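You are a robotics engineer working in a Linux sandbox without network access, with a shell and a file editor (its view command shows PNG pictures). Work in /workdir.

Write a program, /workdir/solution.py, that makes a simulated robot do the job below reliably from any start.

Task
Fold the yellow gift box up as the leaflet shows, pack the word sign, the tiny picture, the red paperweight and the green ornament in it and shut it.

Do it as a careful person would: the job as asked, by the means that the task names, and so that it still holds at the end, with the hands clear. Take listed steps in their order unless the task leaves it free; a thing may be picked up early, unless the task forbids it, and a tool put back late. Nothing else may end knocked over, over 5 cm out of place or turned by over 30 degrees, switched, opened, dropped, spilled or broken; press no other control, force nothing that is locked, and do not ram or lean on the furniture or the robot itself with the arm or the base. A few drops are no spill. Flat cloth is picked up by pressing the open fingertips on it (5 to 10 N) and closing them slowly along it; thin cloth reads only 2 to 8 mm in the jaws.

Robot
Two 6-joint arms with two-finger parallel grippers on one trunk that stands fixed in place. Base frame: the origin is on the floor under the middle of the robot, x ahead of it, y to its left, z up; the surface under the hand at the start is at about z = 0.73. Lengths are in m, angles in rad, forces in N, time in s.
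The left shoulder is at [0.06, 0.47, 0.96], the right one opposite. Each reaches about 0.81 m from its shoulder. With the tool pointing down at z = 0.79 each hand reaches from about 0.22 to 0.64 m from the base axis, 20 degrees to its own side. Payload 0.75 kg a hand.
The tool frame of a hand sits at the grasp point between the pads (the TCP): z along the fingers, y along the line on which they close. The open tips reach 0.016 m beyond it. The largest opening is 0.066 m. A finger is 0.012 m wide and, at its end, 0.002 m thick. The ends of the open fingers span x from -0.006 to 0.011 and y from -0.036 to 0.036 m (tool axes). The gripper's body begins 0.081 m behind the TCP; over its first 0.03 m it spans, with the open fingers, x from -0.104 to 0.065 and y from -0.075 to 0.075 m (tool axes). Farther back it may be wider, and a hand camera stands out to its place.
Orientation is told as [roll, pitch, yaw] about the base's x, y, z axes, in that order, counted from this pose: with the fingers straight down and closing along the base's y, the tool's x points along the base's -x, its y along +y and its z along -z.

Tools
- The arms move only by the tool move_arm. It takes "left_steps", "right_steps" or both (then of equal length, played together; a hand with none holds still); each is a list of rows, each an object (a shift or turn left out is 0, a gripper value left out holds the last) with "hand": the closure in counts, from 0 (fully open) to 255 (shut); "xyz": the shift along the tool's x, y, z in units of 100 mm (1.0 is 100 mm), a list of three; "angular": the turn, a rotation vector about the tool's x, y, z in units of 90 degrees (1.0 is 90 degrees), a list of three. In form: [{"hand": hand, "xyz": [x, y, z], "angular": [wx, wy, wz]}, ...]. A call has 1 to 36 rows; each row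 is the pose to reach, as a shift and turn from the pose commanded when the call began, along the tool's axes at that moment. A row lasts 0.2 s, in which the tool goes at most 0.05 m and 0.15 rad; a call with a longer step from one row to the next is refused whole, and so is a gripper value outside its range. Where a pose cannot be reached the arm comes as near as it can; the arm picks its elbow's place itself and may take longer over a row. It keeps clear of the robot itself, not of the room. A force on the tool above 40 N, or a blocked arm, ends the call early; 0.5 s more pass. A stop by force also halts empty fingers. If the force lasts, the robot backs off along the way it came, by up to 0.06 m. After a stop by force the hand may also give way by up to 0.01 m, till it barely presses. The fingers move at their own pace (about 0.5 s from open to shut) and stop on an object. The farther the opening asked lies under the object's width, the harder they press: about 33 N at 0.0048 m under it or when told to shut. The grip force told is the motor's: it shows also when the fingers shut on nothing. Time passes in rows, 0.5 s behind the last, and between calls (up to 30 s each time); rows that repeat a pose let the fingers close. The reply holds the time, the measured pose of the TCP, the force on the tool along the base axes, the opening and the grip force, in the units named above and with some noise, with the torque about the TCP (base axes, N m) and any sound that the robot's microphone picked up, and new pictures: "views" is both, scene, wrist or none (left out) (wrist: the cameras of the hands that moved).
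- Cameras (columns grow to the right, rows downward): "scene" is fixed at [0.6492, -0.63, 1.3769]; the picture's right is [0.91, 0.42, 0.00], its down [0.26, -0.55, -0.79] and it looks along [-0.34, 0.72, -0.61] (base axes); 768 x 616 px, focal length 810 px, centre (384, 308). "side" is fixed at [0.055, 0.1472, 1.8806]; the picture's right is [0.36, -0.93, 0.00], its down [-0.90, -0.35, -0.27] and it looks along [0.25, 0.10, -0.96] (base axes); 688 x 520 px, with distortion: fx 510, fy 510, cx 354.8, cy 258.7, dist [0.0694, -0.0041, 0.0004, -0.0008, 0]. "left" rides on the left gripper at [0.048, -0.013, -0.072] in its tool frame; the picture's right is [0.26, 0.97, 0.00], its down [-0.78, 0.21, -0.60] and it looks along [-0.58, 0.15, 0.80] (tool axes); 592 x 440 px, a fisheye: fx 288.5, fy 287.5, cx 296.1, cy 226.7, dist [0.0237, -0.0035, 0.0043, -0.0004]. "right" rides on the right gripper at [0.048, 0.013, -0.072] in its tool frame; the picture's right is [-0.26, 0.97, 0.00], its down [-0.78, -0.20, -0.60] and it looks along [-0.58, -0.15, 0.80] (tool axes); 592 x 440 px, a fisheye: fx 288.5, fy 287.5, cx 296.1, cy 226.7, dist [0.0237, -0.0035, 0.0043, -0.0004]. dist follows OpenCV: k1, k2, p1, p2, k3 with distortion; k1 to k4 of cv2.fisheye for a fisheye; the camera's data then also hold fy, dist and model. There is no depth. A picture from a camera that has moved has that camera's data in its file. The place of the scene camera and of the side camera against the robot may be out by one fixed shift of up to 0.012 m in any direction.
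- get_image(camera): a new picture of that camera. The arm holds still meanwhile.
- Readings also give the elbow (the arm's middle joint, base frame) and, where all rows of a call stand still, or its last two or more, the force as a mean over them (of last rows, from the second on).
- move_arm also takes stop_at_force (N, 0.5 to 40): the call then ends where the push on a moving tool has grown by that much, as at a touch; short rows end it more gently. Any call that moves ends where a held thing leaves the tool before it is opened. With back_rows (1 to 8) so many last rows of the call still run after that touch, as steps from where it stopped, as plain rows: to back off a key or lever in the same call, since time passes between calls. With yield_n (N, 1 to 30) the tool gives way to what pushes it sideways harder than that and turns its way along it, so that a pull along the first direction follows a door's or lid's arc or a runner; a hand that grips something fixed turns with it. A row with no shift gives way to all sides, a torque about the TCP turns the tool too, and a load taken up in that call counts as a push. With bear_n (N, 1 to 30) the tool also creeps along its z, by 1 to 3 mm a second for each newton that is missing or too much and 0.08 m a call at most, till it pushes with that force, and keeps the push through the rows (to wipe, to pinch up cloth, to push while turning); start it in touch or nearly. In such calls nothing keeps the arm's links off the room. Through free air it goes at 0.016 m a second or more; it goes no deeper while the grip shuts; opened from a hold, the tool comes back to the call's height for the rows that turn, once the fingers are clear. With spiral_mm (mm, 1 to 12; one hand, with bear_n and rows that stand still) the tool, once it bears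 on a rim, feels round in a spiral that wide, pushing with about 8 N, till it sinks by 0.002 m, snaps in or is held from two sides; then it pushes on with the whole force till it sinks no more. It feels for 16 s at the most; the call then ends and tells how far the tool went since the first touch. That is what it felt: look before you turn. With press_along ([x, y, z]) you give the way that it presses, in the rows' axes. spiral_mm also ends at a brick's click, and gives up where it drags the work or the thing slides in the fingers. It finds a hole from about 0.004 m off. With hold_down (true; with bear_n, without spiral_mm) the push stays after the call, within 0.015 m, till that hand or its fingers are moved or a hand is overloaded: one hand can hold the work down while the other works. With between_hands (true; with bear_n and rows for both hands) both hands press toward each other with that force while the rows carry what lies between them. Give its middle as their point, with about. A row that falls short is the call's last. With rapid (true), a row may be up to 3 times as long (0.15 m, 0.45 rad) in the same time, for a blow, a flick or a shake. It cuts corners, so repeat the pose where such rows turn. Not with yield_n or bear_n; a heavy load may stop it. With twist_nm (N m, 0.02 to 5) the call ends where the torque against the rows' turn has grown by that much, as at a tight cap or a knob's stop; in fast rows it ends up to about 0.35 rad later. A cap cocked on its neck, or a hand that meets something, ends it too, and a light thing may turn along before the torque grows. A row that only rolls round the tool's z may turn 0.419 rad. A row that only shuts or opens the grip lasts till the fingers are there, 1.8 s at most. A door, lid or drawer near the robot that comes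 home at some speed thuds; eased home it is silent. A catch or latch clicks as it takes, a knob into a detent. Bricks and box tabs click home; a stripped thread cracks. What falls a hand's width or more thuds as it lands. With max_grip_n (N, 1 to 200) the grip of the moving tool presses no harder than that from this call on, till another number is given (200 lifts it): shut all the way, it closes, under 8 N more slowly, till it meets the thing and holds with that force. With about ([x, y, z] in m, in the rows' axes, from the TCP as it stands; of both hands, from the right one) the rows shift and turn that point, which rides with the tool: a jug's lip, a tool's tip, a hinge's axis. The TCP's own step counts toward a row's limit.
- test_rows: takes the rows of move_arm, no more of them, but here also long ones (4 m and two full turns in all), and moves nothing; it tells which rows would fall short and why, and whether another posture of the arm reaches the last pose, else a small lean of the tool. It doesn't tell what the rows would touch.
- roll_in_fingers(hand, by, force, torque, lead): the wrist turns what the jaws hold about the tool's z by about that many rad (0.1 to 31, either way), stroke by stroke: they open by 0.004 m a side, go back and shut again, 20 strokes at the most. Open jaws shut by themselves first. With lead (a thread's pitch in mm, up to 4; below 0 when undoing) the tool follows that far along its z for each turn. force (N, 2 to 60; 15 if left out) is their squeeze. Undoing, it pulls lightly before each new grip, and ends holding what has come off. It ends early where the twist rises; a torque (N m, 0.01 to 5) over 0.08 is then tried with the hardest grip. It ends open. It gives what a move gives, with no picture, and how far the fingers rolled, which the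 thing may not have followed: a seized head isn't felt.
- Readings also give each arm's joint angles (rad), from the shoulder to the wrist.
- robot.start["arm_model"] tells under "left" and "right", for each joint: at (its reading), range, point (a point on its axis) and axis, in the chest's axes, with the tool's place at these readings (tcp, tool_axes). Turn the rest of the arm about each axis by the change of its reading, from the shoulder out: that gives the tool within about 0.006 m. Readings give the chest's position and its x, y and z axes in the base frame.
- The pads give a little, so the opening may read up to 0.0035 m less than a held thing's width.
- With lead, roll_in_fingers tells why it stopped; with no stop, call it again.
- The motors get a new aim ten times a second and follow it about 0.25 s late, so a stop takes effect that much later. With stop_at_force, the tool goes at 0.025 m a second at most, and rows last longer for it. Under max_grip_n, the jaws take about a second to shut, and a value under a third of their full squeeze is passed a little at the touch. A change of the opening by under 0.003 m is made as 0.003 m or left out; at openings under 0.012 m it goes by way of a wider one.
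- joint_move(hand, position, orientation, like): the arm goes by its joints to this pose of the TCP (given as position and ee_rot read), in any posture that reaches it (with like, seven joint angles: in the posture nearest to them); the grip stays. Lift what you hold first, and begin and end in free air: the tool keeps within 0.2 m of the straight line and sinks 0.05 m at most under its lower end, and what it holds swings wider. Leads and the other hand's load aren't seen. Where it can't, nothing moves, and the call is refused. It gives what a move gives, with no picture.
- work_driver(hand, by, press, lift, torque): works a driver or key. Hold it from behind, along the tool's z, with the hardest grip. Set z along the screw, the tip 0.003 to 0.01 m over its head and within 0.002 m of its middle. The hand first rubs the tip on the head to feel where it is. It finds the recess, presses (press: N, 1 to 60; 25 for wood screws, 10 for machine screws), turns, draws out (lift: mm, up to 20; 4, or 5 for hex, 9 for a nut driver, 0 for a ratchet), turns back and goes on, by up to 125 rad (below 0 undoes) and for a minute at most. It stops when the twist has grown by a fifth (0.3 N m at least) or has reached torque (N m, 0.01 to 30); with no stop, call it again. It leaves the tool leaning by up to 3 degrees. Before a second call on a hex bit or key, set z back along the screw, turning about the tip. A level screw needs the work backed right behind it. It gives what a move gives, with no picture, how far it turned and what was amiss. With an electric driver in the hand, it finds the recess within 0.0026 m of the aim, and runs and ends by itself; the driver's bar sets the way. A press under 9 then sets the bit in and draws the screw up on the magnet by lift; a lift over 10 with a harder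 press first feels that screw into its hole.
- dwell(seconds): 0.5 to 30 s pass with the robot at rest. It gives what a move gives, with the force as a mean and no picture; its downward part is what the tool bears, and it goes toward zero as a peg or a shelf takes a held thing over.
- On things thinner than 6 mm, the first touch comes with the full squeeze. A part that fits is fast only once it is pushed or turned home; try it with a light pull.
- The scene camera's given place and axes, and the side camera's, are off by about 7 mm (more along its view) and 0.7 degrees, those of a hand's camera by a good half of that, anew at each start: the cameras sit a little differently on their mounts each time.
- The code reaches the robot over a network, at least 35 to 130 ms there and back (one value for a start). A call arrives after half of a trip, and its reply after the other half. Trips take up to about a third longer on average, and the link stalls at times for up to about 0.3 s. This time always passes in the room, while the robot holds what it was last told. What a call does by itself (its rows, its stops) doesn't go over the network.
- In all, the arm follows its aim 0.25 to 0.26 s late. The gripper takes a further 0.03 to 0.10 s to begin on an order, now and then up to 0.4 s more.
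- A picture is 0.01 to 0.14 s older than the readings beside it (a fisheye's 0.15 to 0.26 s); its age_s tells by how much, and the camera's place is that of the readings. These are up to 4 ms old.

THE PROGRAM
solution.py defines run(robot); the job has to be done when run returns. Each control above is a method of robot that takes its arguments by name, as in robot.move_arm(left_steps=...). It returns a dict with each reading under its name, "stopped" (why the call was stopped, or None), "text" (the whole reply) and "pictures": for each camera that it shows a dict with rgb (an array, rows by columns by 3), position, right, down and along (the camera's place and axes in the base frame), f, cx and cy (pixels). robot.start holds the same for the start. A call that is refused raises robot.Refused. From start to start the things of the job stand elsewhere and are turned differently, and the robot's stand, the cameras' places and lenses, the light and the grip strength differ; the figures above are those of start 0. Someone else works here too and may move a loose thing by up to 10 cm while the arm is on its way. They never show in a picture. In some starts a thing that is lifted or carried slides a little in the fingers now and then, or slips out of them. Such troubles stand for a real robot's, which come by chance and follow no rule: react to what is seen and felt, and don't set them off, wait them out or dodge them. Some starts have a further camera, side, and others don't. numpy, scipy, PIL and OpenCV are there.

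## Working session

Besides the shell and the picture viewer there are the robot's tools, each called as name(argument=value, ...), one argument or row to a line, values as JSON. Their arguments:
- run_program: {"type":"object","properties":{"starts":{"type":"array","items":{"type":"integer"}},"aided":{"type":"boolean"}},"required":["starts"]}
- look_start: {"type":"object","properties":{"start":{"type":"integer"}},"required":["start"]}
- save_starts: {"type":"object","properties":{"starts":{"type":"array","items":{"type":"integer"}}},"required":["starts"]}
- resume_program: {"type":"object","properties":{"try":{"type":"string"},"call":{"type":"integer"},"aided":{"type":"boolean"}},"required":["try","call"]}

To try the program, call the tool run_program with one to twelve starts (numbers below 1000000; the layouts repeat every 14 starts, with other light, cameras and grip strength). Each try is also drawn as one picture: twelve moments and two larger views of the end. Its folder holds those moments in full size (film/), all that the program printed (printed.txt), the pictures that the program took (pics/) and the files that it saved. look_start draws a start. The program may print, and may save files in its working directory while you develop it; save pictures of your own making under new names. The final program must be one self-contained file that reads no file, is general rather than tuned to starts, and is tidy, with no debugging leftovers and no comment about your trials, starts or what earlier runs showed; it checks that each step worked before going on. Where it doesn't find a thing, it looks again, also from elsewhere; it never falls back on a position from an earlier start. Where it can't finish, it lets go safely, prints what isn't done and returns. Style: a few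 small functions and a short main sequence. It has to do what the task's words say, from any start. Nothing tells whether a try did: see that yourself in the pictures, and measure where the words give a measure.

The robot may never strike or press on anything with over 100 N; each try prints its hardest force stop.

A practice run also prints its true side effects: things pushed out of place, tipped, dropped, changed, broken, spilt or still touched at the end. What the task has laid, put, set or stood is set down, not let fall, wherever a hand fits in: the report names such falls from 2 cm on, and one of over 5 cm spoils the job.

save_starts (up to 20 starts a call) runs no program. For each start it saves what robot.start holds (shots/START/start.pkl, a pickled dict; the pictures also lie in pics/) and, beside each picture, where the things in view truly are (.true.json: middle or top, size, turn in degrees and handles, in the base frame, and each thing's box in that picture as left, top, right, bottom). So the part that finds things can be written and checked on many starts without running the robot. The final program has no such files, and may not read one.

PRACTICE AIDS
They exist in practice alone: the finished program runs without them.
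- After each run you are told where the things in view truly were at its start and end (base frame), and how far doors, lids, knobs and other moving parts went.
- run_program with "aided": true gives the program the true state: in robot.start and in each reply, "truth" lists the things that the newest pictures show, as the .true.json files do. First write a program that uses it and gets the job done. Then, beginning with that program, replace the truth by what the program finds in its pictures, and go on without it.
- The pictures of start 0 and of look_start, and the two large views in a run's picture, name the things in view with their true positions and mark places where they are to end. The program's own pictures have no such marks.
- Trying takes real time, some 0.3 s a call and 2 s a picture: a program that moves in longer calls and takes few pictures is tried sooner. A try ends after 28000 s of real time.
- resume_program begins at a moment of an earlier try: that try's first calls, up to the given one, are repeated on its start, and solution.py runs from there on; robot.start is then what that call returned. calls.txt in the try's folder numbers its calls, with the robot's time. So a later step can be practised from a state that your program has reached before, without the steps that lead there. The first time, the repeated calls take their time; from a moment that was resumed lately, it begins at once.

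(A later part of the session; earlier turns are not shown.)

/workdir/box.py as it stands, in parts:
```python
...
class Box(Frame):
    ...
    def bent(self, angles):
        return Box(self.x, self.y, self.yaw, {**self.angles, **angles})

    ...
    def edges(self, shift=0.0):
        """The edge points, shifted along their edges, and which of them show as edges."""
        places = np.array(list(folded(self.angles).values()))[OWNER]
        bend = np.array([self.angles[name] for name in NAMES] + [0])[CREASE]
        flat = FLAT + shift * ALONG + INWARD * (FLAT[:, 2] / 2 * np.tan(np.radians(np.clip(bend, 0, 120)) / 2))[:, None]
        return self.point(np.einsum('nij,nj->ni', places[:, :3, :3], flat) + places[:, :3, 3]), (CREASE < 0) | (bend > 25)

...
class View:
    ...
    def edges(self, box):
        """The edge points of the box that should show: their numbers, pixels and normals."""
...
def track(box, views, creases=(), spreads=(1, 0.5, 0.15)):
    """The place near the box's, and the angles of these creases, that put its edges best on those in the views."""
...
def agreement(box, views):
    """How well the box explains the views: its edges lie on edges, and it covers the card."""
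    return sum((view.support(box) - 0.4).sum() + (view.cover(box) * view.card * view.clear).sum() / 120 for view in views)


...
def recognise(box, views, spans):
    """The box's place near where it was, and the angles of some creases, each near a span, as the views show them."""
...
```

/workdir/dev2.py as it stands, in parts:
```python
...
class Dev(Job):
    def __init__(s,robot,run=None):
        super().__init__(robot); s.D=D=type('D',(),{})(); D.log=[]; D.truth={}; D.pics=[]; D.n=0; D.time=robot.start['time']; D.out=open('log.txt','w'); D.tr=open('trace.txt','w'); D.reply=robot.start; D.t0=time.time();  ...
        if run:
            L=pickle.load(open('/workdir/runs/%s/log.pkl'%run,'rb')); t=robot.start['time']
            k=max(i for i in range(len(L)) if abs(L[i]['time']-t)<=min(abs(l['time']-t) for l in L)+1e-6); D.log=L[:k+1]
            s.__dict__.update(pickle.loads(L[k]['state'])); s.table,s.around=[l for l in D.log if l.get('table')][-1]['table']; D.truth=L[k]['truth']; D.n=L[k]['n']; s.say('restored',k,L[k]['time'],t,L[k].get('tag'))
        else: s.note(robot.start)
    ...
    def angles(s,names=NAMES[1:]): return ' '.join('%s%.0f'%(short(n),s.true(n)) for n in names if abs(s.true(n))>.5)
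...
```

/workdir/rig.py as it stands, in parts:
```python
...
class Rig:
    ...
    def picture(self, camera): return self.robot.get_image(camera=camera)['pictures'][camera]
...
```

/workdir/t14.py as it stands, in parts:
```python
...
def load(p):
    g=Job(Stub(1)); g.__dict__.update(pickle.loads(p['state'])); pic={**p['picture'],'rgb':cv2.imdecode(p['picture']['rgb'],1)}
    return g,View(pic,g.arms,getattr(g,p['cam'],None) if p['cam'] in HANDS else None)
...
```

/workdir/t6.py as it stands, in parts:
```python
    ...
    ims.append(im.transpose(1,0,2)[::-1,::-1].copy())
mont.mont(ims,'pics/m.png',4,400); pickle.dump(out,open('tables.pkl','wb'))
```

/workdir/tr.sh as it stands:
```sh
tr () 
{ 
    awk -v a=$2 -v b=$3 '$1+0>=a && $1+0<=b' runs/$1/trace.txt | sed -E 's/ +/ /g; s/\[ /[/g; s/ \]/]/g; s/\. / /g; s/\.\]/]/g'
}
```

resume_program(
  try="runs/079_start1",
  call=30,
  aided=true,
)

```text
start 1: the program ran to its end; ended at 197 s after 57 calls; force stops 0; side effects: gift box right side is still touched; picture: runs/080_start1/film.png
truly, at the start (base frame, m): yellow gift box middle [0.292, 0.093, 0.731], turned -47.0 degrees; word sign middle [0.559, -0.056, 0.75], turned -60.0 degrees; yellow gift box inside top [0.293, 0.094, 0.733], turned -47.0 degrees; tiny picture middle [0.596, -0.151, 0.748], turned -74.0 degrees; red paperweight middle [0.466, -0.092, 0.751], turned -52.0 degrees; green ornament middle [0.504, -0.179, 0.75], turned -86.0 degrees; yellow gift box back wall middle [0.358, 0.154, 0.731], turned to -0.0 degrees (shut 90.0, open 0.0); yellow gift box right back ear middle [0.429, 0.076, 0.731], turned to 0.0 degrees (shut 90.0, open 0.0); yellow gift box right side middle [0.363, 0.015, 0.731], turned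 to 0.0 degrees (shut 90.0, open 0.0); yellow gift box left back ear middle [0.287, 0.231, 0.731], turned to 0.0 degrees (shut 90.0, open 0.0); yellow gift box lid middle [0.421, 0.211, 0.731], turned to -0.0 degrees (shut 90.0, open 0.0); yellow gift box left side middle [0.221, 0.17, 0.731], turned to 0.0 degrees (shut 90.0, open 0.0); yellow gift box right front ear middle [0.296, -0.046, 0.731], turned to 0.0 degrees (shut 90.0, open 0.0); yellow gift box front wall middle [0.225, 0.032, 0.731], turned to -0.0 degrees (shut 90.0, open 0.0); yellow gift box right lid wing middle [0.488, 0.143, 0.731], turned to 0.0 degrees (shut 90.0, open 0.0); yellow gift box left lid wing middle [0.358, 0.283, 0.731], turned to 0.0 degrees (shut 90.0, open 0.0)
truly, at the end (base frame, m): yellow gift box middle [0.293, 0.094, 0.731], turned -48.0 degrees; word sign middle [0.559, -0.056, 0.75], turned -60.0 degrees; yellow gift box inside top [0.294, 0.095, 0.733], turned -48.0 degrees; tiny picture middle [0.596, -0.151, 0.748], turned -74.0 degrees; red paperweight middle [0.466, -0.092, 0.751], turned -52.0 degrees; green ornament middle [0.504, -0.179, 0.75], turned -86.0 degrees; yellow gift box right back ear middle [0.429, 0.077, 0.732], turned to 1.1 degrees (shut 90.0, open 0.0); yellow gift box right side middle [0.364, 0.016, 0.731], turned to -0.0 degrees (shut 90.0, open 0.0); yellow gift box left back ear middle [0.288, 0.232, 0.732], turned to 0.2 degrees (shut 90.0, open 0.0); yellow gift box left side middle [0.222, 0.172, 0.732], turned to 1.2 degrees (shut 90.0, open 0.0); yellow gift box back wall middle [0.359, 0.155, 0.731], turned to 0.1 degrees (shut 90.0, open 0.0); yellow gift box left lid wing middle [0.359, 0.284, 0.732], turned to -0.0 degrees (shut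 90.0, open 0.0); yellow gift box right lid wing middle [0.488, 0.144, 0.732], turned to 0.7 degrees (shut 90.0, open 0.0); yellow gift box right front ear middle [0.296, -0.045, 0.732], turned to 0.1 degrees (shut 90.0, open 0.0); yellow gift box left front ear middle [0.154, 0.11, 0.732], turned to -0.0 degrees (shut 90.0, open 0.0); yellow gift box lid middle [0.422, 0.212, 0.732], turned to -0.1 degrees (shut 90.0, open 0.0)
truly, parts that move: yellow gift box back wall turns from 90 (shut) to 0 (open) degrees: -0 at the start, -0 to 2.5 on the way, 0.1 at the end; yellow gift box right back ear turns from 90 (shut) to 0 (open) degrees: 0 at the start, 0 to 1.1 on the way, 1.1 at the end; yellow gift box right side turns from 90 (shut) to 0 (open) degrees: 0 at the start, 0 to 8.5 on the way, -0 at the end; yellow gift box left back ear turns from 90 (shut) to 0 (open) degrees: 0 at the start, 0 to 0.2 on the way, 0.2 at the end; yellow gift box lid turns from 90 (shut) to 0 (open) degrees: -0 at the start, -0.1 to 0.4 on the way, -0.1 at the end; yellow gift box left side turns from 90 (shut) to 0 (open) degrees: 0 at the start, -0.1 to 1.2 on the way, 1.2 at the end; yellow gift box right front ear turns from 90 (shut) to 0 (open) degrees: 0 at the start, 0 to 0.1 on the way, 0.1 at the end; yellow gift box front wall turns from 90 (shut) to 0 (open) degrees: -0 at the start, -0 to 0.1 on the way, 0.1 at the end
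FAILED Trouble('a hand fell short')
```

```bash
cd /workdir; cat runs/080_start1/log.txt; . tr.sh; tr 080_start1 36 60 | cut -c1-150
```

```text
restored 1 105.0 105.0 prise_side right side
left 50 1
t7 p3 N5.5 G0.0:  -128.1/1.2 -125.2/1.1 -124.6/1.3 -124.4/1.2 -124.2/1.2 | dn -124.2/0.6 up -122.0/32.3 o57 => RS8 LS1 (0.293 0.092 -47.0 tilt 8)
t7 p13 N5.5 G0.0:  -128.2/1.2 -126.0/1.1 -124.8/1.0 -124.7/0.9 -124.7/0.8 | dn -124.4/-0.1 up -122.1/32.6 o57 => RS8 LS1 (0.293 0.093 -47.0 tilt 9)
t15 p13 N5.5 G0.0:  -128.7/0.3 -128.9/0.3 -125.2/1.2 -124.9/0.8 -124.4/0.1 | dn -124.4/0.2 up -122.1/32.5 o57 => RS8 LS1 (0.293 0.093 -47.0 tilt 9)
   >> call 87 left hand out of reach, approached as far as the arm can: row 4 (row 4: the arm would meet the robot's body; short by 0.003 m and 0.0 rad)
FAILED Trouble('a hand fell short') [('drive', 96), ('main', 4), ('series', 28), ('trial', 20), ('go', 332), ('play', 42), ('play', 299), ('unplayed', 306)]
36 l r16 [-132.4 50.6 74.4] [-76.8 50.2 81.3] F [2 -0 5] o 56.0 g 0.0 miss [0.6 0.4 -0.5]
37 l r7 [-132.7 50.3 20] [-77.1 50.3 26.8] F [2 0 4] o 56.0 g 0.0 miss [0.3 0.2 0]
38 l r5 [-133.2 48.3 4.8] [-77.6 48.5 11.5] F [1 -1 5] o 56.0 g 0.0 miss [-0.1 -1.5 -0.3]
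39 l r5 [-133.7 49.4 -0.9] [-77.8 49.6 5.8] F [-3 0 9] o 56.3 g 0.5 miss [-0.4 -0.4 0.1]
40 l r2 [-133.4 49.4 -0.8] [-77.6 49.9 6] F [-3 -1 4] o 56.3 g 1.1 miss [-0.3 -0.4 -0]
41 l r2 [-134.3 49.5 -0.8] [-78.7 49.4 5.8] F [-1 -0 -6] o 56.0 g 0.0 miss [-1.2 -0.6 -0.5]
42 l r2 [-134.3 49.5 -0.4] [-78.7 49.3 6.1] F [4 -1 -4] o 56.0 g 0.0 miss [-1.2 -0.6 -0.5]
43 l r2 [-128.1 50.3 0.3] [-72.5 50.5 7.4] F [-6 1 4] o 56.0 g 0.1 miss [1.8 0.4 0.4]
44 l r2 [-125.2 50 0.3] [-69.6 50 7.2] F [-6 1 2] o 56.0 g 0.1 miss [1.8 0 0.4]
45 l r2 [-124.6 49.6 0.4] [-68.7 49.5 7.1] F [-8 0 4] o 56.3 g 1.5 miss [0.6 -0.4 0.5]
46 l r2 [-124.4 49.6 0.4] [-67.7 49.6 7.1] F [-7 1 6] o 57.1 g 1.9 miss [1.2 -0.3 0.6]
47 l r2 [-124.2 49.8 0.4] [-67.2 49.7 7.3] F [-9 0 5] o 57.4 g 3.8 miss [1.5 -0.2 0.8]
48 l r6 [-124.2 49.8 -0.2] [-66.6 49.7 6.9] F [-11 2 12] o 58.0 g 4.9 miss [1.8 -0.2 1.4]
49 l r21 [-122 50.1 31.5] [-65.3 50.4 38.6] F [-6 1 -9] o 57.1 g 2.5 miss [1.2 0.2 0.1]
51 l r5 [-123.5 49.9 13.2] [-68 50.3 20.4] F [2 0 4] o 56.0 g 0.0 miss [0.9 -0.1 -0.2]
52 l r7 [-146.7 51 13.7] [-91.2 51.4 20.8] F [7 -1 -4] o 56.0 g 0.0 miss [1.8 1 0.4]
53 l r7 [-144.4 51.2 64.2] [-88.9 52 71.6] F [-1 0 -6] o 56.0 g 0.0 miss [2.2 0.4 0.7]
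55 l r4 [-133 48.4 75.1] [-77.4 48.6 82.2] F [-3 -0 -5] o 56.0 g 0.0 miss [-0 -1.5 0.3]
56 l r7 [-133 50.7 20] [-77.5 50.7 26.9] F [2 -0 4] o 56.0 g 0.1 miss [-0.1 0.7 0]
57 l r5 [-134.7 50.3 4.5] [-79 50.2 11] F [-5 0 5] o 56.0 g 0.0 miss [-1.5 0.3 -0.6]
58 l r5 [-133.6 50.2 -0.9] [-77.7 50 5.5] F [-7 1 6] o 56.3 g 0.2 miss [-0.3 0.1 -0.1]
59 l r2 [-133.4 50.3 -0.8] [-77.3 50.1 5.6] F [-4 -1 3] o 56.5 g 1.3 miss [-0 0.2 -0.2]
60 l r2 [-131.7 50.1 -0.1] [-76.1 50.2 6.6] F [1 -1 -7] o 56.0 g 0.0 miss [1.3 0.2 0.3]
```

```bash
cd /workdir; python3 lg.py 079 2,5,8,9 fold_ear | cut -c1-330 | grep -v -E "^(turn_flap|mash|move_gift|raise)" | head -70
```

```text
--- start 2
fold_ear RFE@192 carry@192 [ c80] w27r held(RFE158) [RS 84/82 RFE 94/95 c85]
fold_ear RBE@233 w27l held(RBE161) [RS 83/83 RBE 97/97 c84]
fold_ear LBE@259 w27l held(LBE155) [LS 81/82 LBE 92/92 c89]
fold_ear LFE@285 carry@285 [ c83] w15r >> call 309 stopped in row 19 (right hand): the force on the tool passed its limit at 40 N (the readings are f !!a hand was stopped by force [('fold_ear', 1296), ('bear', 340), ( [LS 85/85 LFE -63/-64 c90]
fold_ear LFE@322 w15r held() [LS 85/85 LFE -64/-64 v3 c91]
fold_ear LFE@351 carry@351 [ c82] w15r held() [LS 85/85 LFE -0/-64 c83]
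fold_ear LFE@392 carry@392 [LFE -0/-64 c78] w14r >> call 416 stopped in row 10 (right hand): the force on the tool passed its limit at 40 N (the readings are f !!a hand was stopped by force [('fold_ear', 1296), ('bear', 340), ( [LS 85/85 LFE 32/-64 c81]
fold_ear LFE@429 w21r held() [LS 84/84 LFE 91/-63 c83]
fold_front front@455 carry@455 [LFE 91/-63 c76] w17r stand_front@475 held(FW93 RFE123) [FW 62/54 WT 0/16 LFE 91/-64 c79] latch_front@492 >> call 510 stopped in row 2 (right hand): the force on the tool passed its limit at 40 N (the readings are fr !!a hand was stopped by force [('latch_front', 1347), ('work', 946) !!a hand was s
fold_front front@523 w19r [FW 55/54 WT -13/42 IW 76/8 LFE 91/-64 c77] latch_front@533 [FW 54/54 WT -25/28 IW 68/6 LFE 91/-64 c78]
fold_front front@579 w17r [FW 56/54 WT -25/28 IW 68/6 LFE 91/-64 c73] latch_front@589 >> call 611 heard: click, click [FW 88/89 WT 77/80 IW 104/99 LFE 91/-70 RS 83/92 c80]
--- start 5
fold_ear RFE@257 carry@257 [ c81] w27r held(RFE155) [RS 82/81 RFE 92/92 c86]
fold_ear RBE@298 w27l held(RBE161) [RS 86/86 RBE 98/97 c89]
fold_ear LBE@324 w27l >> call 334 stopped in row 3 (left hand): the force on the tool passed its limit at 44 N (the readings are fro !!a hand was stopped by force [('fold_ear', 1296), ('bear', 340), ( [LS 82/82 LBE -37/-36 c85]
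fold_ear LBE@349 w27l held(LBE167) [LS 82/82 LBE 101/100 c87]
fold_ear LFE@375 carry@375 [ c82] w13r held(LFE142) [LS 92/91 LFE 84/85 c88]
fold_front front@416 carry@416 [ c86] w19r stand_front@436 held(FW92 LFE113 RFE113) [FW 60/53 WT 0/13 c80] latch_front@453 >> call 475 heard: click, click [FW 88/89 WT 82/80 IW 73/99 c78]
shut_lid lid@843 swing_lid@843 w24l [BW 9/8 LID 4/5 RBE 98/86 c83] >> call 858 stopped in row 7 (left hand): the force on the tool passed its limit at 40 N (the readings are fro !!a hand was stopped by force [('swing_lid', 1609), ('go', 332), (' !!a hand was stopped by force [('shut_lid', 1668), ('w', 70), ('swi [BW 6/8 LID 8/5 
--- start 8
fold_ear RFE@251 carry@251 [LS 95/88 c78] w27r held(RFE155) [LS 95/88 RS 85/83 RFE 92/93 c80]
fold_ear RBE@294 w26l held(RBE154) [LS 95/88 RS 85/83 RBE 93/92 c81]
fold_ear LBE@320 w27l >> call 330 stopped in row 3 (left hand): the force on the tool passed its limit at 46 N (the readings are fro !!a hand was stopped by force [('fold_ear', 1296), ('bear', 340), ( [LS 82/82 LBE -35/-35 c89]
fold_ear LBE@344 w27l held(LBE163) [LS 82/82 LBE 99/98 c87]
fold_ear LFE@370 carry@370 [ c81] w16r >> call 394 stopped in row 13 (right hand): the force on the tool passed its limit at 40 N (the readings are f !!a hand was stopped by force [('fold_ear', 1296), ('bear', 340), ( [LS 85/84 LFE -45/-47 c88]
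fold_ear LFE@407 w20r held(LFE148) [LS 92/91 LFE 87/88 c88]
fold_front front@433 carry@433 [ c83] w14r stand_front@453 held(FW91) [FW 63/52 WT 0/18 c79] latch_front@470 [FW 54/53 WT 31/37 IW 71/68 c83]
fold_front front@516 carry@516 [ c81] w19r [FW 54/53 c83] latch_front@541 [FW 54/53 WT 21/26 IW 69/68 c83]
fold_front front@587 w19r [FW 53/53 c83] latch_front@597 [FW 54/53 WT 22/26 IW 67/68 c82]
fold_front front@643 w17r [FW 53/53 c82] latch_front@653 [FW 53/53 WT 23/23 IW 65/68 c84]
fold_front front@699 w10r [FW 52/53 c82] latch_front@709 [FW 54/53 WT 11/23 IW 76/68 c84] FAILED Trouble('the crease of the front is not folded') [('drive', 96), ('main', 4), ('fold_front_wall', 1704), ('insist', 1688)]
--- start 9
fold_ear RFE@302 carry@302 [ c81] w27r held(RFE159) [RS 83/82 RFE 94/95 c86]
fold_ear RBE@344 w27l held(RBE160) [RS 86/86 RBE 96/96 c90]
fold_ear LBE@370 w27l held(LBE145) [LS 83/83 LBE 87/86 c88]
fold_ear LFE@397 carry@397 [ c84] w15r held() [LS 83/84 LFE -41/-42 c92]
fold_ear LFE@439 w18r >> call 448 stopped in row 12 (right hand): the force on the tool passed its limit at 40 N (the readings are f !!a hand was stopped by force [('fold_ear', 1296), ('bear', 340), ( [LS 83/84 LFE -45/-46 c90]
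fold_ear LFE@461 w17r >> call 470 stopped in row 13 (right hand): the force on the tool passed its limit at 40 N (the readings are f !!a hand was stopped by force [('fold_ear', 1296), ('bear', 340), ( [LS 84/84 LFE -49/-50 c92]
fold_ear LFE@483 carry@483 [ c86] w15r held() [LS 83/83 LFE -49/-51 c91]
fold_ear LFE@524 carry@524 [ c85] w18r held() [LS 82/83 LFE -51/-52 c91] FAILED Trouble('the crease of the left front ear is not folded') [('drive', 96), ('main', 4), ('fold_ears', 1700), ('insist', 1688)]
```

```bash
cd /workdir; . tr.sh; tr 079_start5 330 334 | cut -c1-150; echo; tr 079_start8 326 330| cut -c1-150;  echo; tr 079_start2 304 309| cut -c1-150; echo; tr 079_start9 418 426| cut -c1-150; echo; tr 079_start9 444 448| cut -c1-150; echo;  tr 079_start5 394 402| cut -c1-150; grep -A2 "fold_ear left front" runs/079_start9/log.txt | head -12; grep settle runs/079_start9/log.txt | tail -6;  grep settle runs/079_start5/log.txt | sed -n 5,12p; grep -B1 -A1 "LFE" runs/079_start9/log.txt | grep seen | cut -c1-120 | tail -7
```

```text
330 l r2 [-127.3 120.3 70.2] F [3 1 2] o 0.0 g 22.8 miss [-0.1 -3 -0.4]
331 l r7 [-125.9 86.2 27.7] F [1 2 3] o 0.0 g 23.1 miss [1.2 -1.8 -0.6]
332 l r4 [-128 81.2 18.6] F [-4 6 16] o 0.0 g 22.5 miss [-1 2.8 1.7]
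333 l r4 [-127.8 80.9 17.9] F [-17 11 30] o 0.0 g 21.7 miss [-0.7 5.8 4.7]
334 l r19 [-125.5 80.5 15.8] F [2 0 -3] o 0.0 g 0.2 miss [-63.2 38.6 2.7]

326 l r2 [-125.4 119.8 70.5] F [2 1 3] o 0.0 g 25.9 miss [1.8 -2.7 -0.1]
327 l r7 [-125.8 87.5 29.5] F [2 2 4] o 0.0 g 25.9 miss [1.3 0.2 1.2]
328 l r5 [-127.2 82.1 19.2] F [-5 8 20] o 0.0 g 25.4 miss [-0.1 4.5 2.3]
329 l r5 [-126.5 81.9 18.8] F [-12 13 33] o 0.0 g 25.2 miss [0.5 7.5 5.8]
330 l r19 [-125.5 83 17.8] F [5 1 -3] o 0.0 g 0.0 miss [-63.2 41.1 4.7]

304 l r9 [5.6 16.2 6.5] F [-6 2 24] o 0.0 g 19.3 miss [2.1 0.4 1]
305 r r27 [-110.4 -121.8 65.8] F [0 -9 3] o 0.0 g 19.7 miss [0.6 0 -1.2]
306 r r7 [-128.5 -87.2 30.1] F [-0 -14 9] o 0.0 g 19.5 miss [-5.3 1.4 5.2]
307 r r5 [-134.3 -72.7 29.4] F [-1 -14 14] o 0.0 g 20.0 miss [-7.7 6.6 15.7]
308 r r8 [-135.1 -68.2 29.3] F [-1 -15 20] o 0.0 g 19.3 miss [-7.4 8 19.3]
309 r r19 [-90.7 -58.7 4.3] F [1 10 1] o 0.0 g 19.5 miss [-26.6 -16 -10.3]

418 r r27 [-107.9 -126.5 67] F [-0 -9 4] o 0.0 g 25.8 miss [1.9 -0.8 -1.3]
419 r r7 [-126.6 -92.5 29.5] F [-1 -13 9] o 0.0 g 26.1 miss [-4.7 0 3.3]
420 r r5 [-135.1 -77.4 29] F [-2 -17 15] o 0.0 g 25.8 miss [-9.8 5.7 14.1]
421 r r8 [-136.2 -73.2 29.1] F [-2 -18 21] o 0.0 g 25.7 miss [-9.9 6.9 18]
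422 r r19 [-58.9 -47.9 7] F [0 -27 11] o 0.0 g 26.2 miss [4.2 -5.6 -7]
425 r r9 [-49 -90.3 8.1] F [2 13 -7] o 0.0 g 25.4 miss [9.5 -2.7 -6.3]
426 r r1 [-48.9 -90.7 7.9] F [-1 4 -3] o 0.0 g 25.2 miss [0.1 -0.4 -0.1]

444 r r26 [-108.9 -122 67.3] F [-0 -8 4] o 0.0 g 23.4 miss [2 -0.5 -1]
445 r r7 [-126.7 -87.3 31.1] F [1 -14 9] o 0.0 g 23.6 miss [-3.6 0.9 4.9]
446 r r5 [-132.6 -73.2 30.7] F [0 -15 18] o 0.0 g 23.9 miss [-6.1 5.7 15.7]
447 r r8 [-133.4 -68.5 30.5] F [0 -15 22] o 0.0 g 24.6 miss [-5.8 7.3 19.2]
448 r r19 [-88.8 -102.1 5.1] F [1 -0 2] o 0.0 g 24.0 miss [-21 -62.7 -8.5]

394 l r9 [4.7 16 4.2] F [-8 3 24] o 0.0 g 25.9 miss [0.9 0.8 0.3]
395 r r27 [-109.9 -120.6 66.3] F [-1 -9 5] o 0.0 g 26.0 miss [1.4 -0 -0.9]
396 r r7 [-126.4 -87.8 26.2] F [-0 -11 6] o 0.0 g 26.0 miss [-3 -0.5 1.1]
397 r r5 [-134.4 -76.3 19.9] F [-1 -16 11] o 0.0 g 25.4 miss [-7.5 1.9 6.3]
398 r r6 [-137.1 -72.8 17.2] F [-3 -12 12] o 0.0 g 25.6 miss [-9.2 2.3 7.4]
399 r r19 [-60.5 -45.7 7.7] F [-2 -16 6] o 0.0 g 25.9 miss [2.8 -3.5 -6.9]
402 r r10 [-49.4 -93.1 8] F [0 4 -6] o 0.0 g 25.8 miss [10.7 -4 -6.9]
== fold_ear left front ear: call 397, 1213 s, real 852 (moves 651 pics 40)
== carry : call 397, 1213 s, real 854 (moves 651 pics 40)
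  seen 0.421 0.161 -23.8 (0.411 0.163 -23.0 tilt 0)  views 2 cert 0.84 call 413
--
== fold_ear left front ear: call 439, 1366 s, real 1052 (moves 829 pics 45)
  settle 18 right [-0.2  0.6 -0.8]x-1 hold [-0. 20.] [ 0.3 -0.3 -0.9]
   >> call 448 stopped in row 12 (right hand): the force on the tool passed its limit at 40 N (the readings are from after the stop); the commanded pose is now the measured one
--
== fold_ear left front ear: call 461, 1444 s, real 1167 (moves 931 pics 47)
  settle 17 right [-0.2  0.6 -0.8]x-1 hold [ 0. 20.] [ 0.3 -0.3 -0.9]
   >> call 470 stopped in row 13 (right hand): the force on the tool passed its limit at 40 N (the readings are from after the stop); the commanded pose is now the measured one
--
  settle 27 left [ 0.  -0.6 -0.8]x-1 hold [  0. -20.] [-0.   0.6 -0.8]
  settle 15 right [-0.2  0.6 -0.8]x-1 hold [ 0. 20.] [ 0.3 -0.3 -0.9]
  settle 18 right [-0.2  0.6 -0.8]x-1 hold [-0. 20.] [ 0.3 -0.3 -0.9]
  settle 17 right [-0.2  0.6 -0.8]x-1 hold [ 0. 20.] [ 0.3 -0.3 -0.9]
  settle 15 right [-0.2  0.6 -0.8]x-1 hold [-0. 20.] [ 0.3 -0.3 -0.9]
  settle 18 right [-0.2  0.6 -0.8]x-1 hold [ 0. 20.] [ 0.3 -0.3 -0.9]
  settle 24 right -50,[-0.3  0.  -1. ]x+0,5.5 hold [-102.  -50.] [ 0.2  0.1 -1. ]
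  settle 26 left y10,[ 0.6  0.  -0.8]x+0 hold [35. -0.] [-0.4  0.2 -0.9]
  settle 21 right y-30,[-0.4  0.  -0.9]x+0 hold [-10.  20.] [ 0.3 -0.3 -0.9]
  settle 27 right [ 0.   0.5 -0.9]x-0 hold [ 0. 20.] [ 0.2 -0.3 -0.9]
  settle 27 left [ 0.  -0.5 -0.9]x+0 hold [ -0. -20.] [-0.   0.6 -0.8]
  settle 27 left [ 0.  -0.6 -0.8]x-1 hold [  0. -20.] [-0.   0.6 -0.8]
  settle 27 left [ 0.  -0.5 -0.9]x+0 hold [  0. -20.] [-0.   0.6 -0.8]
  settle 13 right [-0.2  0.6 -0.8]x-1 hold [ 0. 20.] [ 0.  -0.2 -1. ]
  seen 0.365 0.141 -28.0 (0.356 0.141 -28.0 tilt 0) RS 86/86 RBE 96/96 views 2 cert 0.90 call 370
  seen 0.365 0.142 -28.3 (0.356 0.143 -28.0 tilt 0) LS 83/83 LBE 87/86 views 2 cert 0.88 call 397
  seen 0.427 0.167 -25.8 (0.417 0.167 -25.0 tilt 0) LS 83/84 LFE -41/-42 views 2 cert 0.92 call 439
  seen 0.429 0.168 -25.0 (0.420 0.169 -24.0 tilt 0) LS 83/84 LFE -45/-46 views 2 cert 0.90 call 461
  seen 0.436 0.172 -25.9 (0.426 0.173 -25.0 tilt 0) LS 84/84 LFE -49/-50 views 2 cert 0.92 call 483
  seen 0.433 0.175 -26.3 (0.423 0.176 -26.0 tilt 0) LS 83/83 LFE -49/-51 views 2 cert 0.91 call 524
  seen 0.428 0.170 -24.8 (0.419 0.170 -24.0 tilt 0) LS 82/83 LFE -51/-52 views 2 cert 0.91 call 565
```

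View /workdir/runs/079_start9/film.png

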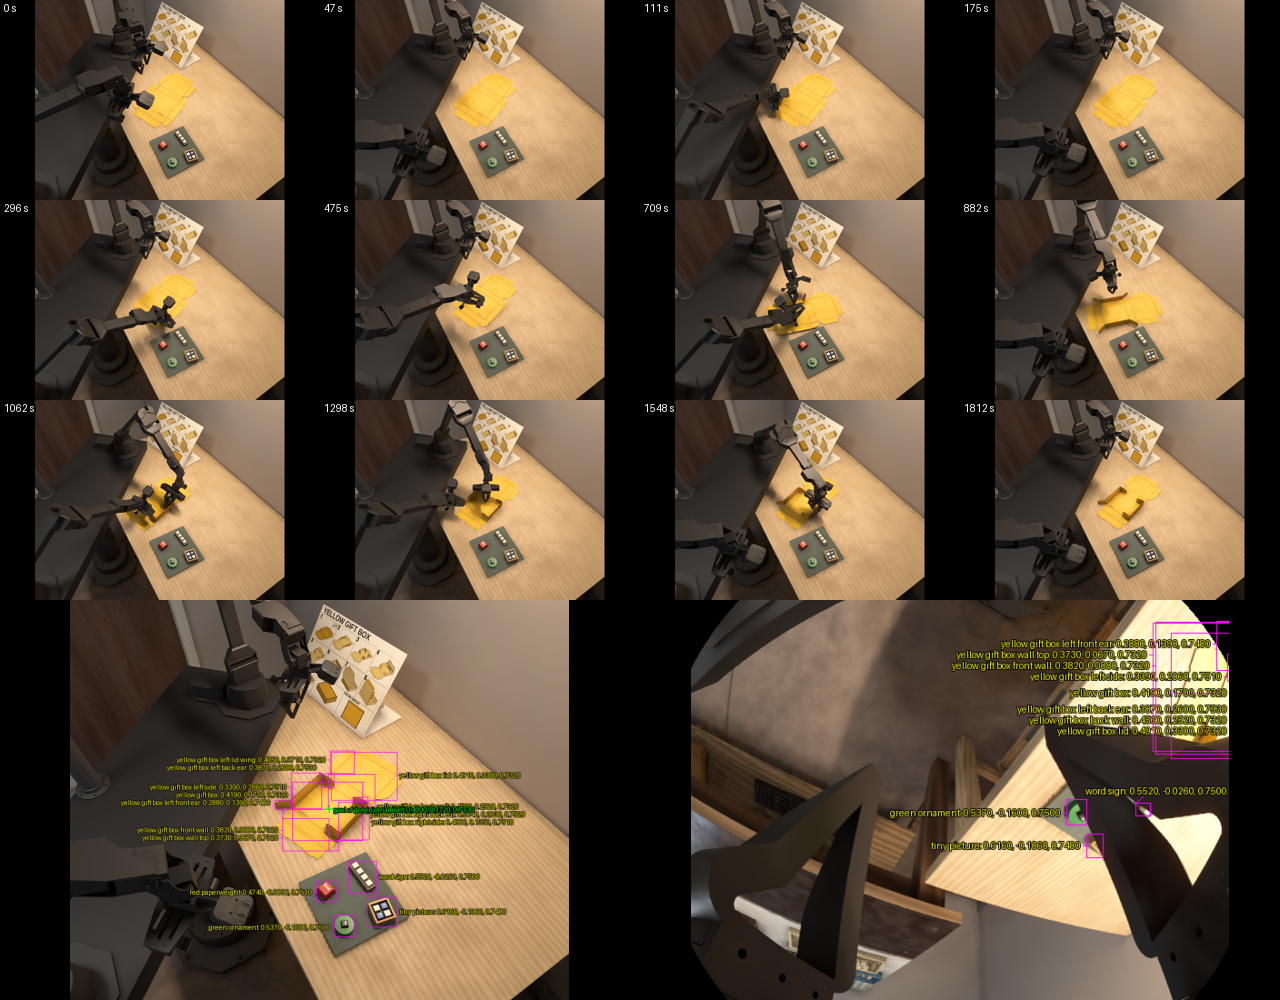

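```bash
cd /workdir; cat t14.py; grep -n "LFE" runs/079_start2/log.txt | grep seen | cut -c1-140 | head -8; cat ov2.py
```

```text
from dev2 import *
def load(p):
    g=Job(Stub(1)); g.__dict__.update(pickle.loads(p['state'])); pic={**p['picture'],'rgb':cv2.imdecode(p['picture']['rgb'],1)}
    return g,View(pic,g.arms,getattr(g,p['cam'],None) if p['cam'] in HANDS else None)
if __name__=='__main__':
  P=pickle.load(open('runs/%s/pics.pkl'%sys.argv[1],'rb'))
  for p in eval('P[%s]'%sys.argv[2]):
    g,v=load(p); o='%d '%p['n']
    for name,gift in GIFTS.items():
        t=p['truth'].get(name)
        if not t: continue
        near=Place(*t['centre'][:2]); pl=spot_gift(v,gift,near,30)
        o+='| %s %.2f f%d d(%.0f %.0f) '%(name.split()[1][:4],pl.score,pl.floor,(pl.x-near.x)*1e3,(pl.y-near.y)*1e3)
        if name in('green ornament','red paperweight'):
            o+=str(sample(v.tones,v.project(pl.point([(14,0,21 if 'gr' in name else 33),(-10,-10,21 if 'gr' in name else 33)]))).mean(0).round(2))
    print(o)
18:  seen 0.343 0.100 -59.2 (0.346 0.101 -59.0 tilt 0) LS 94/95 LFE -40/-40 LBE -40/-40 views 2 cert 0.91 call 192
40:  seen 0.427 0.180 -24.7 (0.429 0.181 -24.0 tilt 0) LS 85/85 LFE -63/-64 views 2 cert 0.90 call 322
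44:  seen 0.445 0.204 -35.7 (0.446 0.205 -36.0 tilt 0) LS 85/85 LFE -64/-64 views 3 cert 0.91 call 351
50:  seen 0.441 0.201 -38.2 (0.443 0.202 -38.0 tilt 0) LS 85/85 LFE -0/-64 views 2 cert 0.83 call 392
53:  seen 0.419 0.182 -24.4 (0.422 0.183 -24.0 tilt 0) LFE -0/-64 views 2 cert 0.78 call 407
58:  seen 0.425 0.183 -24.1 (0.427 0.184 -24.0 tilt 0) LS 85/85 LFE 32/-64 views 2 cert 0.81 call 429
62:  seen 0.429 0.181 -24.4 (0.431 0.182 -24.0 tilt 0) LS 84/84 LFE 91/-63 views 2 cert 0.83 call 455
65:  seen 0.356 0.077 -23.3 (0.360 0.078 -23.0 tilt 0) LFE 91/-63 views 2 cert 0.76 call 470
from box import *
import pickle, mont
np.set_printoptions(precision=3,suppress=True,linewidth=200)
ST=pickle.load(open('/workdir/shots/1/start.pkl','rb'))
def old_views(run):
    out=[]
    for p in pickle.load(open('runs/%s/pics.pkl'%run,'rb')):
        for cam,pic in p['pictures'].items():
            arms=[Arm(n,p['reply']) for n in HANDS]
            for a in arms: a.offset,a.mount=p['arms'][a.name]['offset'],p['arms'][a.name]['mount']
            v=View(pic,arms,{a.name:a for a in arms}.get(cam)); v.rec=p; v.cam=cam; v.arms=arms; out.append(v)
    return out
def dots(v,box):
    im=v.picture['rgb'][:,:,::-1].copy(); im[v.clear<.5]//=2
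    for p in v.edges(box)[1]: cv2.circle(im,tuple((p*8).round().astype(int).tolist()),8,(255,0,0),-1,cv2.LINE_AA,3)
    return im
```

```bash
cd /workdir; cat > t16.py <<'EOF'
from t14 import *
def dots(v,box):
    im=v.picture['rgb'][:,:,::-1].copy(); im[v.clear<.5]//=2
    for p in v.edges(box)[1]: cv2.circle(im,tuple((p*8).round().astype(int).tolist()),6,(255,0,0),-1,cv2.LINE_AA,3)
    return im
def views_before(run,n,k=2):
    P=[p for p in pickle.load(open('runs/%s/pics.pkl'%run,'rb')) if p['n']<=n and p['cam'] in HANDS][-k:]
    L=[load(p) for p in P]; return L[-1][0],[v for g,v in L],P[-1]['truth']
def seen_box(run,n):
    return pickle.loads([l for l in pickle.load(open('runs/%s/log.pkl'%run,'rb')) if l['n']<=n][-1]['state'])['box']
if __name__=='__main__':
    rows=[]
    for n in (392,455):
        g,V,t=views_before('079_start2',n); b=seen_box('079_start2',n)
        print(n,[(a,round(agreement(b.bent({'left front ear':a}),V))) for a in range(-84,110,10)])
        rows.append(np.hstack([dots(v,b.bent({'left front ear':-64})) for v in V]))
    cv2.imwrite('pics/m.png',np.vstack(rows))
EOF
OMP_NUM_THREADS=1 python3 t16.py
```

```text
392 [(-84, 1238), (-74, 1255), (-64, 1291), (-54, 1258), (-44, 1236), (-34, 1230), (-24, 1228), (-14, 1226), (-4, 1237), (6, 1233), (16, 1232), (26, 1256), (36, 1255), (46, 1260), (56, 1257), (66, 1247), (76, 1251), (86, 1262), (96, 1264), (106, 1235)]
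455 [(-84, 1365), (-74, 1378), (-64, 1434), (-54, 1390), (-44, 1367), (-34, 1358), (-24, 1352), (-14, 1349), (-4, 1360), (6, 1358), (16, 1360), (26, 1369), (36, 1372), (46, 1370), (56, 1367), (66, 1369), (76, 1366), (86, 1368), (96, 1376), (106, 1367)]
```

View /workdir/pics/m.png

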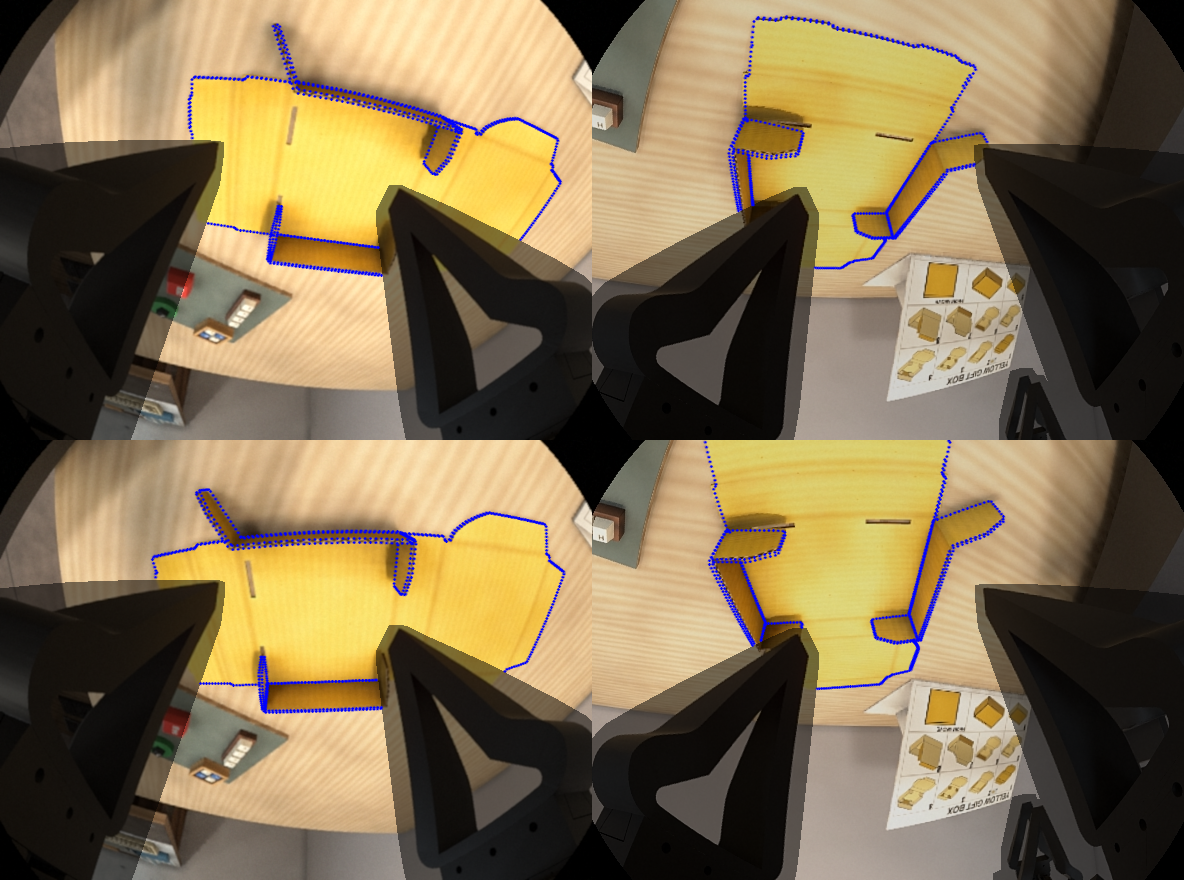

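```bash
cd /workdir; cat > t17.py <<'EOF'
from t16 import *
g,V,t=views_before('079_start2',392); print(g.box.x,g.box.y,g.box.yaw,{k:round(v) for k,v in g.box.angles.items() if v})
exp={'left front ear':88,'left side':86}; spans={k:(v,g.box.angles[k]) for k,v in exp.items()}
for guess in (g.box.bent(exp),g.box):
    b=track(guess,V); print(b.x,b.y,b.yaw,agreement(b,V)); b=recognise(guess,V,spans); print('  ',b.x,b.y,b.yaw,b.angles['left front ear'],agreement(b,V))
EOF
OMP_NUM_THREADS=1 python3 t17.py; diff <(sed -n '/^def recognise/,/^class Table/p' box.py) <(sed -n '/^def recognise/,/^class Table/p' src/p4.py); ls -la box.py src/p4.py runs/079_start2/log.txt
```

```text
0.4206829735663832 0.1796083050317431 -24.197660967707666 {'left side': 85, 'left front ear': -64, 'left back ear': 92, 'right side': 83, 'right front ear': 94, 'right back ear': 97}
0.42111277004713676 0.1762748644899058 -37.988598889824004 692.9880656638732
   0.4407265817481917 0.20109611481647025 -38.21512468812046 -0.4633470141008553 1243.0416203353573
0.420707798643832 0.17526304583274105 -37.90108931411383 659.673469977607
   0.4211822794800414 0.17599253303236498 -38.15156504245064 70.999624769287 701.323954564166
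-rw-r--r-- 1 agent agent 85343 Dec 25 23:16 box.py
-rw-r--r-- 1 agent agent 10719 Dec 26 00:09 runs/079_start2/log.txt
-rw-r--r-- 1 agent agent 14088 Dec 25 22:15 src/p4.py
```

```bash
cd /workdir; . tr.sh; tr 079_start8 473 505 | grep " r " | cut -c1-130; echo; tr 079_start5 456 480 | grep " r " | cut -c1-130; grep held runs/079_start8/log.txt | tail -6
```

```text
473 r r5 [10.7 -197.3 34.3] [11 -138.9 47] F [2 2 4] o 59.8 g 0.1 miss [-1.1 1.2 -0.1]
474 r r2 [10.2 -199.4 28.8] [10.2 -140.8 41] F [-1 -2 2] o 59.8 g 0.0 miss [-1.8 -0.7 -0.8]
475 r r2 [11.4 -179.6 39.6] [11 -121.1 51.7] F [-3 -10 1] o 59.8 g 0.1 miss [-0.8 1.1 -0.1]
476 r r2 [11.8 -163 49.6] [11.6 -104.6 62.4] F [-3 -11 3] o 59.8 g 0.1 miss [-0.3 1.5 0.2]
477 r r2 [10.9 -149.4 56.8] [10.8 -91 69.4] F [-3 -11 1] o 59.8 g 0.0 miss [-1.2 1.1 0.3]
478 r r2 [10.7 -134.6 59.6] [10.6 -76.1 72.1] F [-2 -8 1] o 59.8 g 0.0 miss [-1.3 2 0.1]
479 r r2 [10.7 -122.8 58.6] [10.6 -64.4 71.4] F [-3 -13 1] o 59.8 g 0.0 miss [-1.4 0.6 -0.8]
480 r r2 [10.8 -112.4 54.6] [10.6 -53.9 67.1] F [-4 -15 3] o 59.8 g 0.1 miss [-1.3 -0.8 -0.9]
481 r r2 [10.9 -104.5 47.2] [10.5 -46.4 59.7] F [-3 -15 5] o 59.5 g 0.0 miss [-1.3 -2.1 -1.3]
482 r r2 [10.9 -98.9 37.9] [10.7 -40.6 49.8] F [-4 -16 5] o 59.5 g 0.0 miss [-1.2 -2.3 -1.9]
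483 r r2 [11.1 -97.8 30] [10.8 -39.5 41.7] F [-4 -15 8] o 59.5 g 0.1 miss [-1.1 -3.1 -1.9]
484 r r2 [11.5 -93.7 23.5] [11.1 -39.5 34.6] F [-3 -11 9] o 55.4 g 0.0 miss [-0.7 -3.1 -2.1]
485 r r2 [11.9 -86.5 20.5] [11.5 -39.9 30.2] F [-3 -10 9] o 47.6 g 0.3 miss [-0.4 -1.7 -0.6]
486 r r2 [11.7 -81.6 17.4] [11.4 -41.7 24.3] F [-3 -11 8] o 40.5 g 0.8 miss [-0.5 -0.9 -0.7]
487 r r2 [11.6 -76.5 15.3] [11.3 -40.7 19.2] F [-3 -12 5] o 36.0 g 0.4 miss [-0.6 0.3 0.1]
488 r r2 [11.7 -75.8 11.8] [11.6 -39.9 13.3] F [-2 -13 4] o 36.0 g 2.0 miss [-0.4 0 0.2]
489 r r2 [11.5 -76.1 8.3] [11.4 -40.1 8.3] F [-3 -15 4] o 36.0 g 1.7 miss [-0.6 -0.2 0.3]
490 r r5 [16.7 -68 7.2] [16.7 -59.8 7.1] F [6 22 -1] o 8.2 g 33.2 miss [4.6 -1.8 -0.8]
491 r r5 [13.8 -72.4 6.2] [13.9 -61.1 8.5] F [5 20 -1] o 11.6 g 33.1 miss [1.8 -1.7 -0.6]
492 r r5 [14 -72.3 7.5] [14 -64.1 7.2] F [-5 -21 3] o 8.2 g 32.9 miss [1.9 -3.1 -0.7]
493 r r5 [13.5 -72.6 5.7] [13.6 -61.3 8] F [5 21 -1] o 11.6 g 33.0 miss [1.4 -1.9 -1.1]
494 r r5 [13.3 -73.1 6.9] [13.3 -64.9 6.6] F [-5 -21 1] o 8.2 g 32.8 miss [1.3 -3.9 -1.3]
495 r r6 [13.1 -73.4 5] [13.3 -60.5 8.3] F [5 18 -1] o 13.3 g 33.2 miss [1.1 -1.8 -1.3]
496 r r6 [14.6 -71.7 6.5] [14.6 -63.2 5.8] F [-4 -17 1] o 8.5 g 33.2 miss [2.6 -2.4 -1.8]
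497 r r6 [13.3 -73.3 4.2] [13.4 -60.1 7.6] F [5 19 -2] o 13.6 g 33.0 miss [1.3 -1.6 -2]
498 r r5 [13.1 -73.2 5.8] [13.1 -65 5.7] F [-5 -21 2] o 8.2 g 33.3 miss [1.1 -3.9 -2.3]
499 r r4 [13.1 -73.1 6] [13.1 -64.9 5.9] F [4 14 -2] o 8.2 g 33.1 miss [1.1 -2.8 -2.1]
501 r r5 [12.9 -84.6 9.7] [12.9 -48.2 9.6] F [3 14 -6] o 36.4 g 1.2 miss [-0 2.3 3.1]
502 r r1 [12.9 -83.8 10.6] [12.9 -47.4 10.6] F [5 21 -7] o 36.4 g 0.9 miss [0 0.7 0.9]
503 r r6 [4.9 -89.7 44.8] [5 -51.6 43.4] F [5 26 -22] o 38.1 g 9.6 miss [-7.7 -3.7 -25.6]
504 r r5 [8.3 -88.5 61.7] [8.3 -42.3 61.5] F [3 9 1] o 46.2 g 0.0 miss [3.2 4.7 17.5]
505 r r7 [5.9 -90.9 116] [6.1 -44.7 114.6] F [0 -1 -5] o 46.2 g 0.0 miss [0.9 0.2 1.3]

456 r r4 [-0.1 -199.3 34.2] [-0.3 -140.5 46.3] F [-1 -1 4] o 60.0 g 0.0 miss [-0.2 -0.5 -0.5]
457 r r2 [-0.5 -197 30.7] [-0.7 -138.4 43.6] F [1 2 4] o 60.0 g 0.1 miss [-0.6 1.5 1.3]
458 r r2 [-0.4 -179.6 39.7] [-0.7 -121 52.4] F [-1 -10 3] o 60.0 g 0.0 miss [-0.5 1 0.3]
459 r r2 [-0.5 -163 51.2] [-0.6 -104.4 64.2] F [-2 -11 1] o 60.0 g 0.1 miss [-0.6 1.5 1.9]
460 r r2 [-1.1 -149 57.3] [-1.2 -90.6 70] F [-1 -11 2] o 59.7 g 0.1 miss [-1.2 1.5 0.9]
461 r r2 [-0.9 -134.1 60.5] [-1.1 -75.8 73.4] F [-2 -12 1] o 59.7 g 0.0 miss [-1 2.3 1.2]
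462 r r2 [-0.5 -122.5 59.9] [-0.7 -64.2 72.6] F [-2 -14 2] o 59.7 g 0.0 miss [-0.6 0.9 0.5]
463 r r2 [-0.4 -111.6 55.1] [-0.8 -53.4 67.6] F [-3 -15 4] o 59.5 g 0.2 miss [-0.6 -0.2 -0.4]
464 r r2 [-0.3 -103.5 47.7] [-0.6 -45.3 60.1] F [-2 -15 4] o 59.5 g 0.0 miss [-0.4 -1.1 -0.9]
465 r r2 [0 -98.2 38.2] [-0.2 -40 50.6] F [-2 -15 5] o 59.5 g 0.1 miss [-0.1 -1.8 -1.3]
466 r r2 [0 -95.7 29.5] [-0.2 -37.3 41.9] F [-2 -14 6] o 59.7 g 0.0 miss [-0 -1.1 -2.1]
467 r r2 [0.1 -91.6 24.1] [-0.1 -37.3 35.5] F [-1 -12 7] o 55.5 g 0.0 miss [0 -1 -1.4]
468 r r2 [0.1 -84.5 20.9] [-0.1 -38 30.7] F [-2 -10 8] o 47.5 g 0.0 miss [0 0.2 -0.2]
469 r r2 [-0.2 -80 19.1] [-0 -39.9 26.5] F [-1 -12 8] o 40.8 g 0.5 miss [-0.2 0.6 1.2]
470 r r2 [0.1 -74.9 16.7] [-0.2 -39.1 20.6] F [-2 -13 8] o 36.0 g 0.1 miss [-0 1.8 1.5]
471 r r2 [-0.1 -73.7 13.6] [-0.1 -37.7 15.3] F [-1 -13 6] o 36.0 g 1.1 miss [-0.1 2.1 2.1]
472 r r2 [-1.1 -74.9 8] [-1 -38.7 8.4] F [-2 -13 4] o 36.2 g 2.0 miss [-1.1 1.1 0.2]
473 r r5 [3.3 -67.7 6] [3.3 -59.7 6] F [3 12 -7] o 8.0 g 32.5 miss [3.2 -1.7 -2]
474 r r5 [-0.1 -72.7 5.1] [0 -61 7.6] F [3 20 -7] o 12.0 g 32.9 miss [-0 -1.8 -1.7]
475 r r5 [0.8 -71.8 7.7] [0.8 -63.5 7.4] F [-3 -20 3] o 8.3 g 33.7 miss [0.8 -2.7 -0.5]
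476 r r4 [1 -71.8 6.7] [1 -63.5 6.7] F [2 18 -6] o 8.3 g 32.9 miss [1 -1.6 -1.3]
478 r r5 [-0.5 -86.6 6.9] [-0.5 -50.4 7.2] F [2 19 -6] o 36.2 g 0.2 miss [-1.3 -0.8 0.1]
479 r r1 [-0.4 -87.3 7.1] [-0.3 -51.1 7.4] F [3 14 -5] o 36.2 g 0.1 miss [0.1 -0.7 0.2]
480 r r6 [-2 -86.8 66.9] [-1.9 -50.6 67.2] F [0 2 -5] o 36.2 g 0.0 miss [-1.4 -0.3 0]
   held LS95 LFE-42 LBE-42 LW1 RS158 RFE-72 RBE-72 RW1 (0.383 0.164 -85.0 tilt 0) open 0.0 35.7
   held LS88 LFE-42 LBE-42 LW1 RS86 RFE155 RBE-40 RW1 (0.367 0.139 -29.0 tilt 0) open 0.0 0.0
   held LS88 LFE-42 LBE-42 LW1 RS85 RFE93 RBE154 RW1 (0.368 0.139 -29.0 tilt 0) open 0.0 0.0
   held LS82 LFE-42 LBE163 LW1 RS83 RFE93 RBE92 RW1 (0.372 0.134 -28.0 tilt 0) open 0.0 0.0
   held LS91 LFE148 LBE98 LW1 RS88 RFE92 RBE92 RW1 (0.432 0.165 -25.0 tilt 0) open 0.0 0.0
   held FW91 WT35 IW2 LS92 LFE92 LBE98 LW1 RS87 RFE97 RBE92 RW1 (0.335 0.095 -15.0 tilt 0) open 2.0 0.0
```

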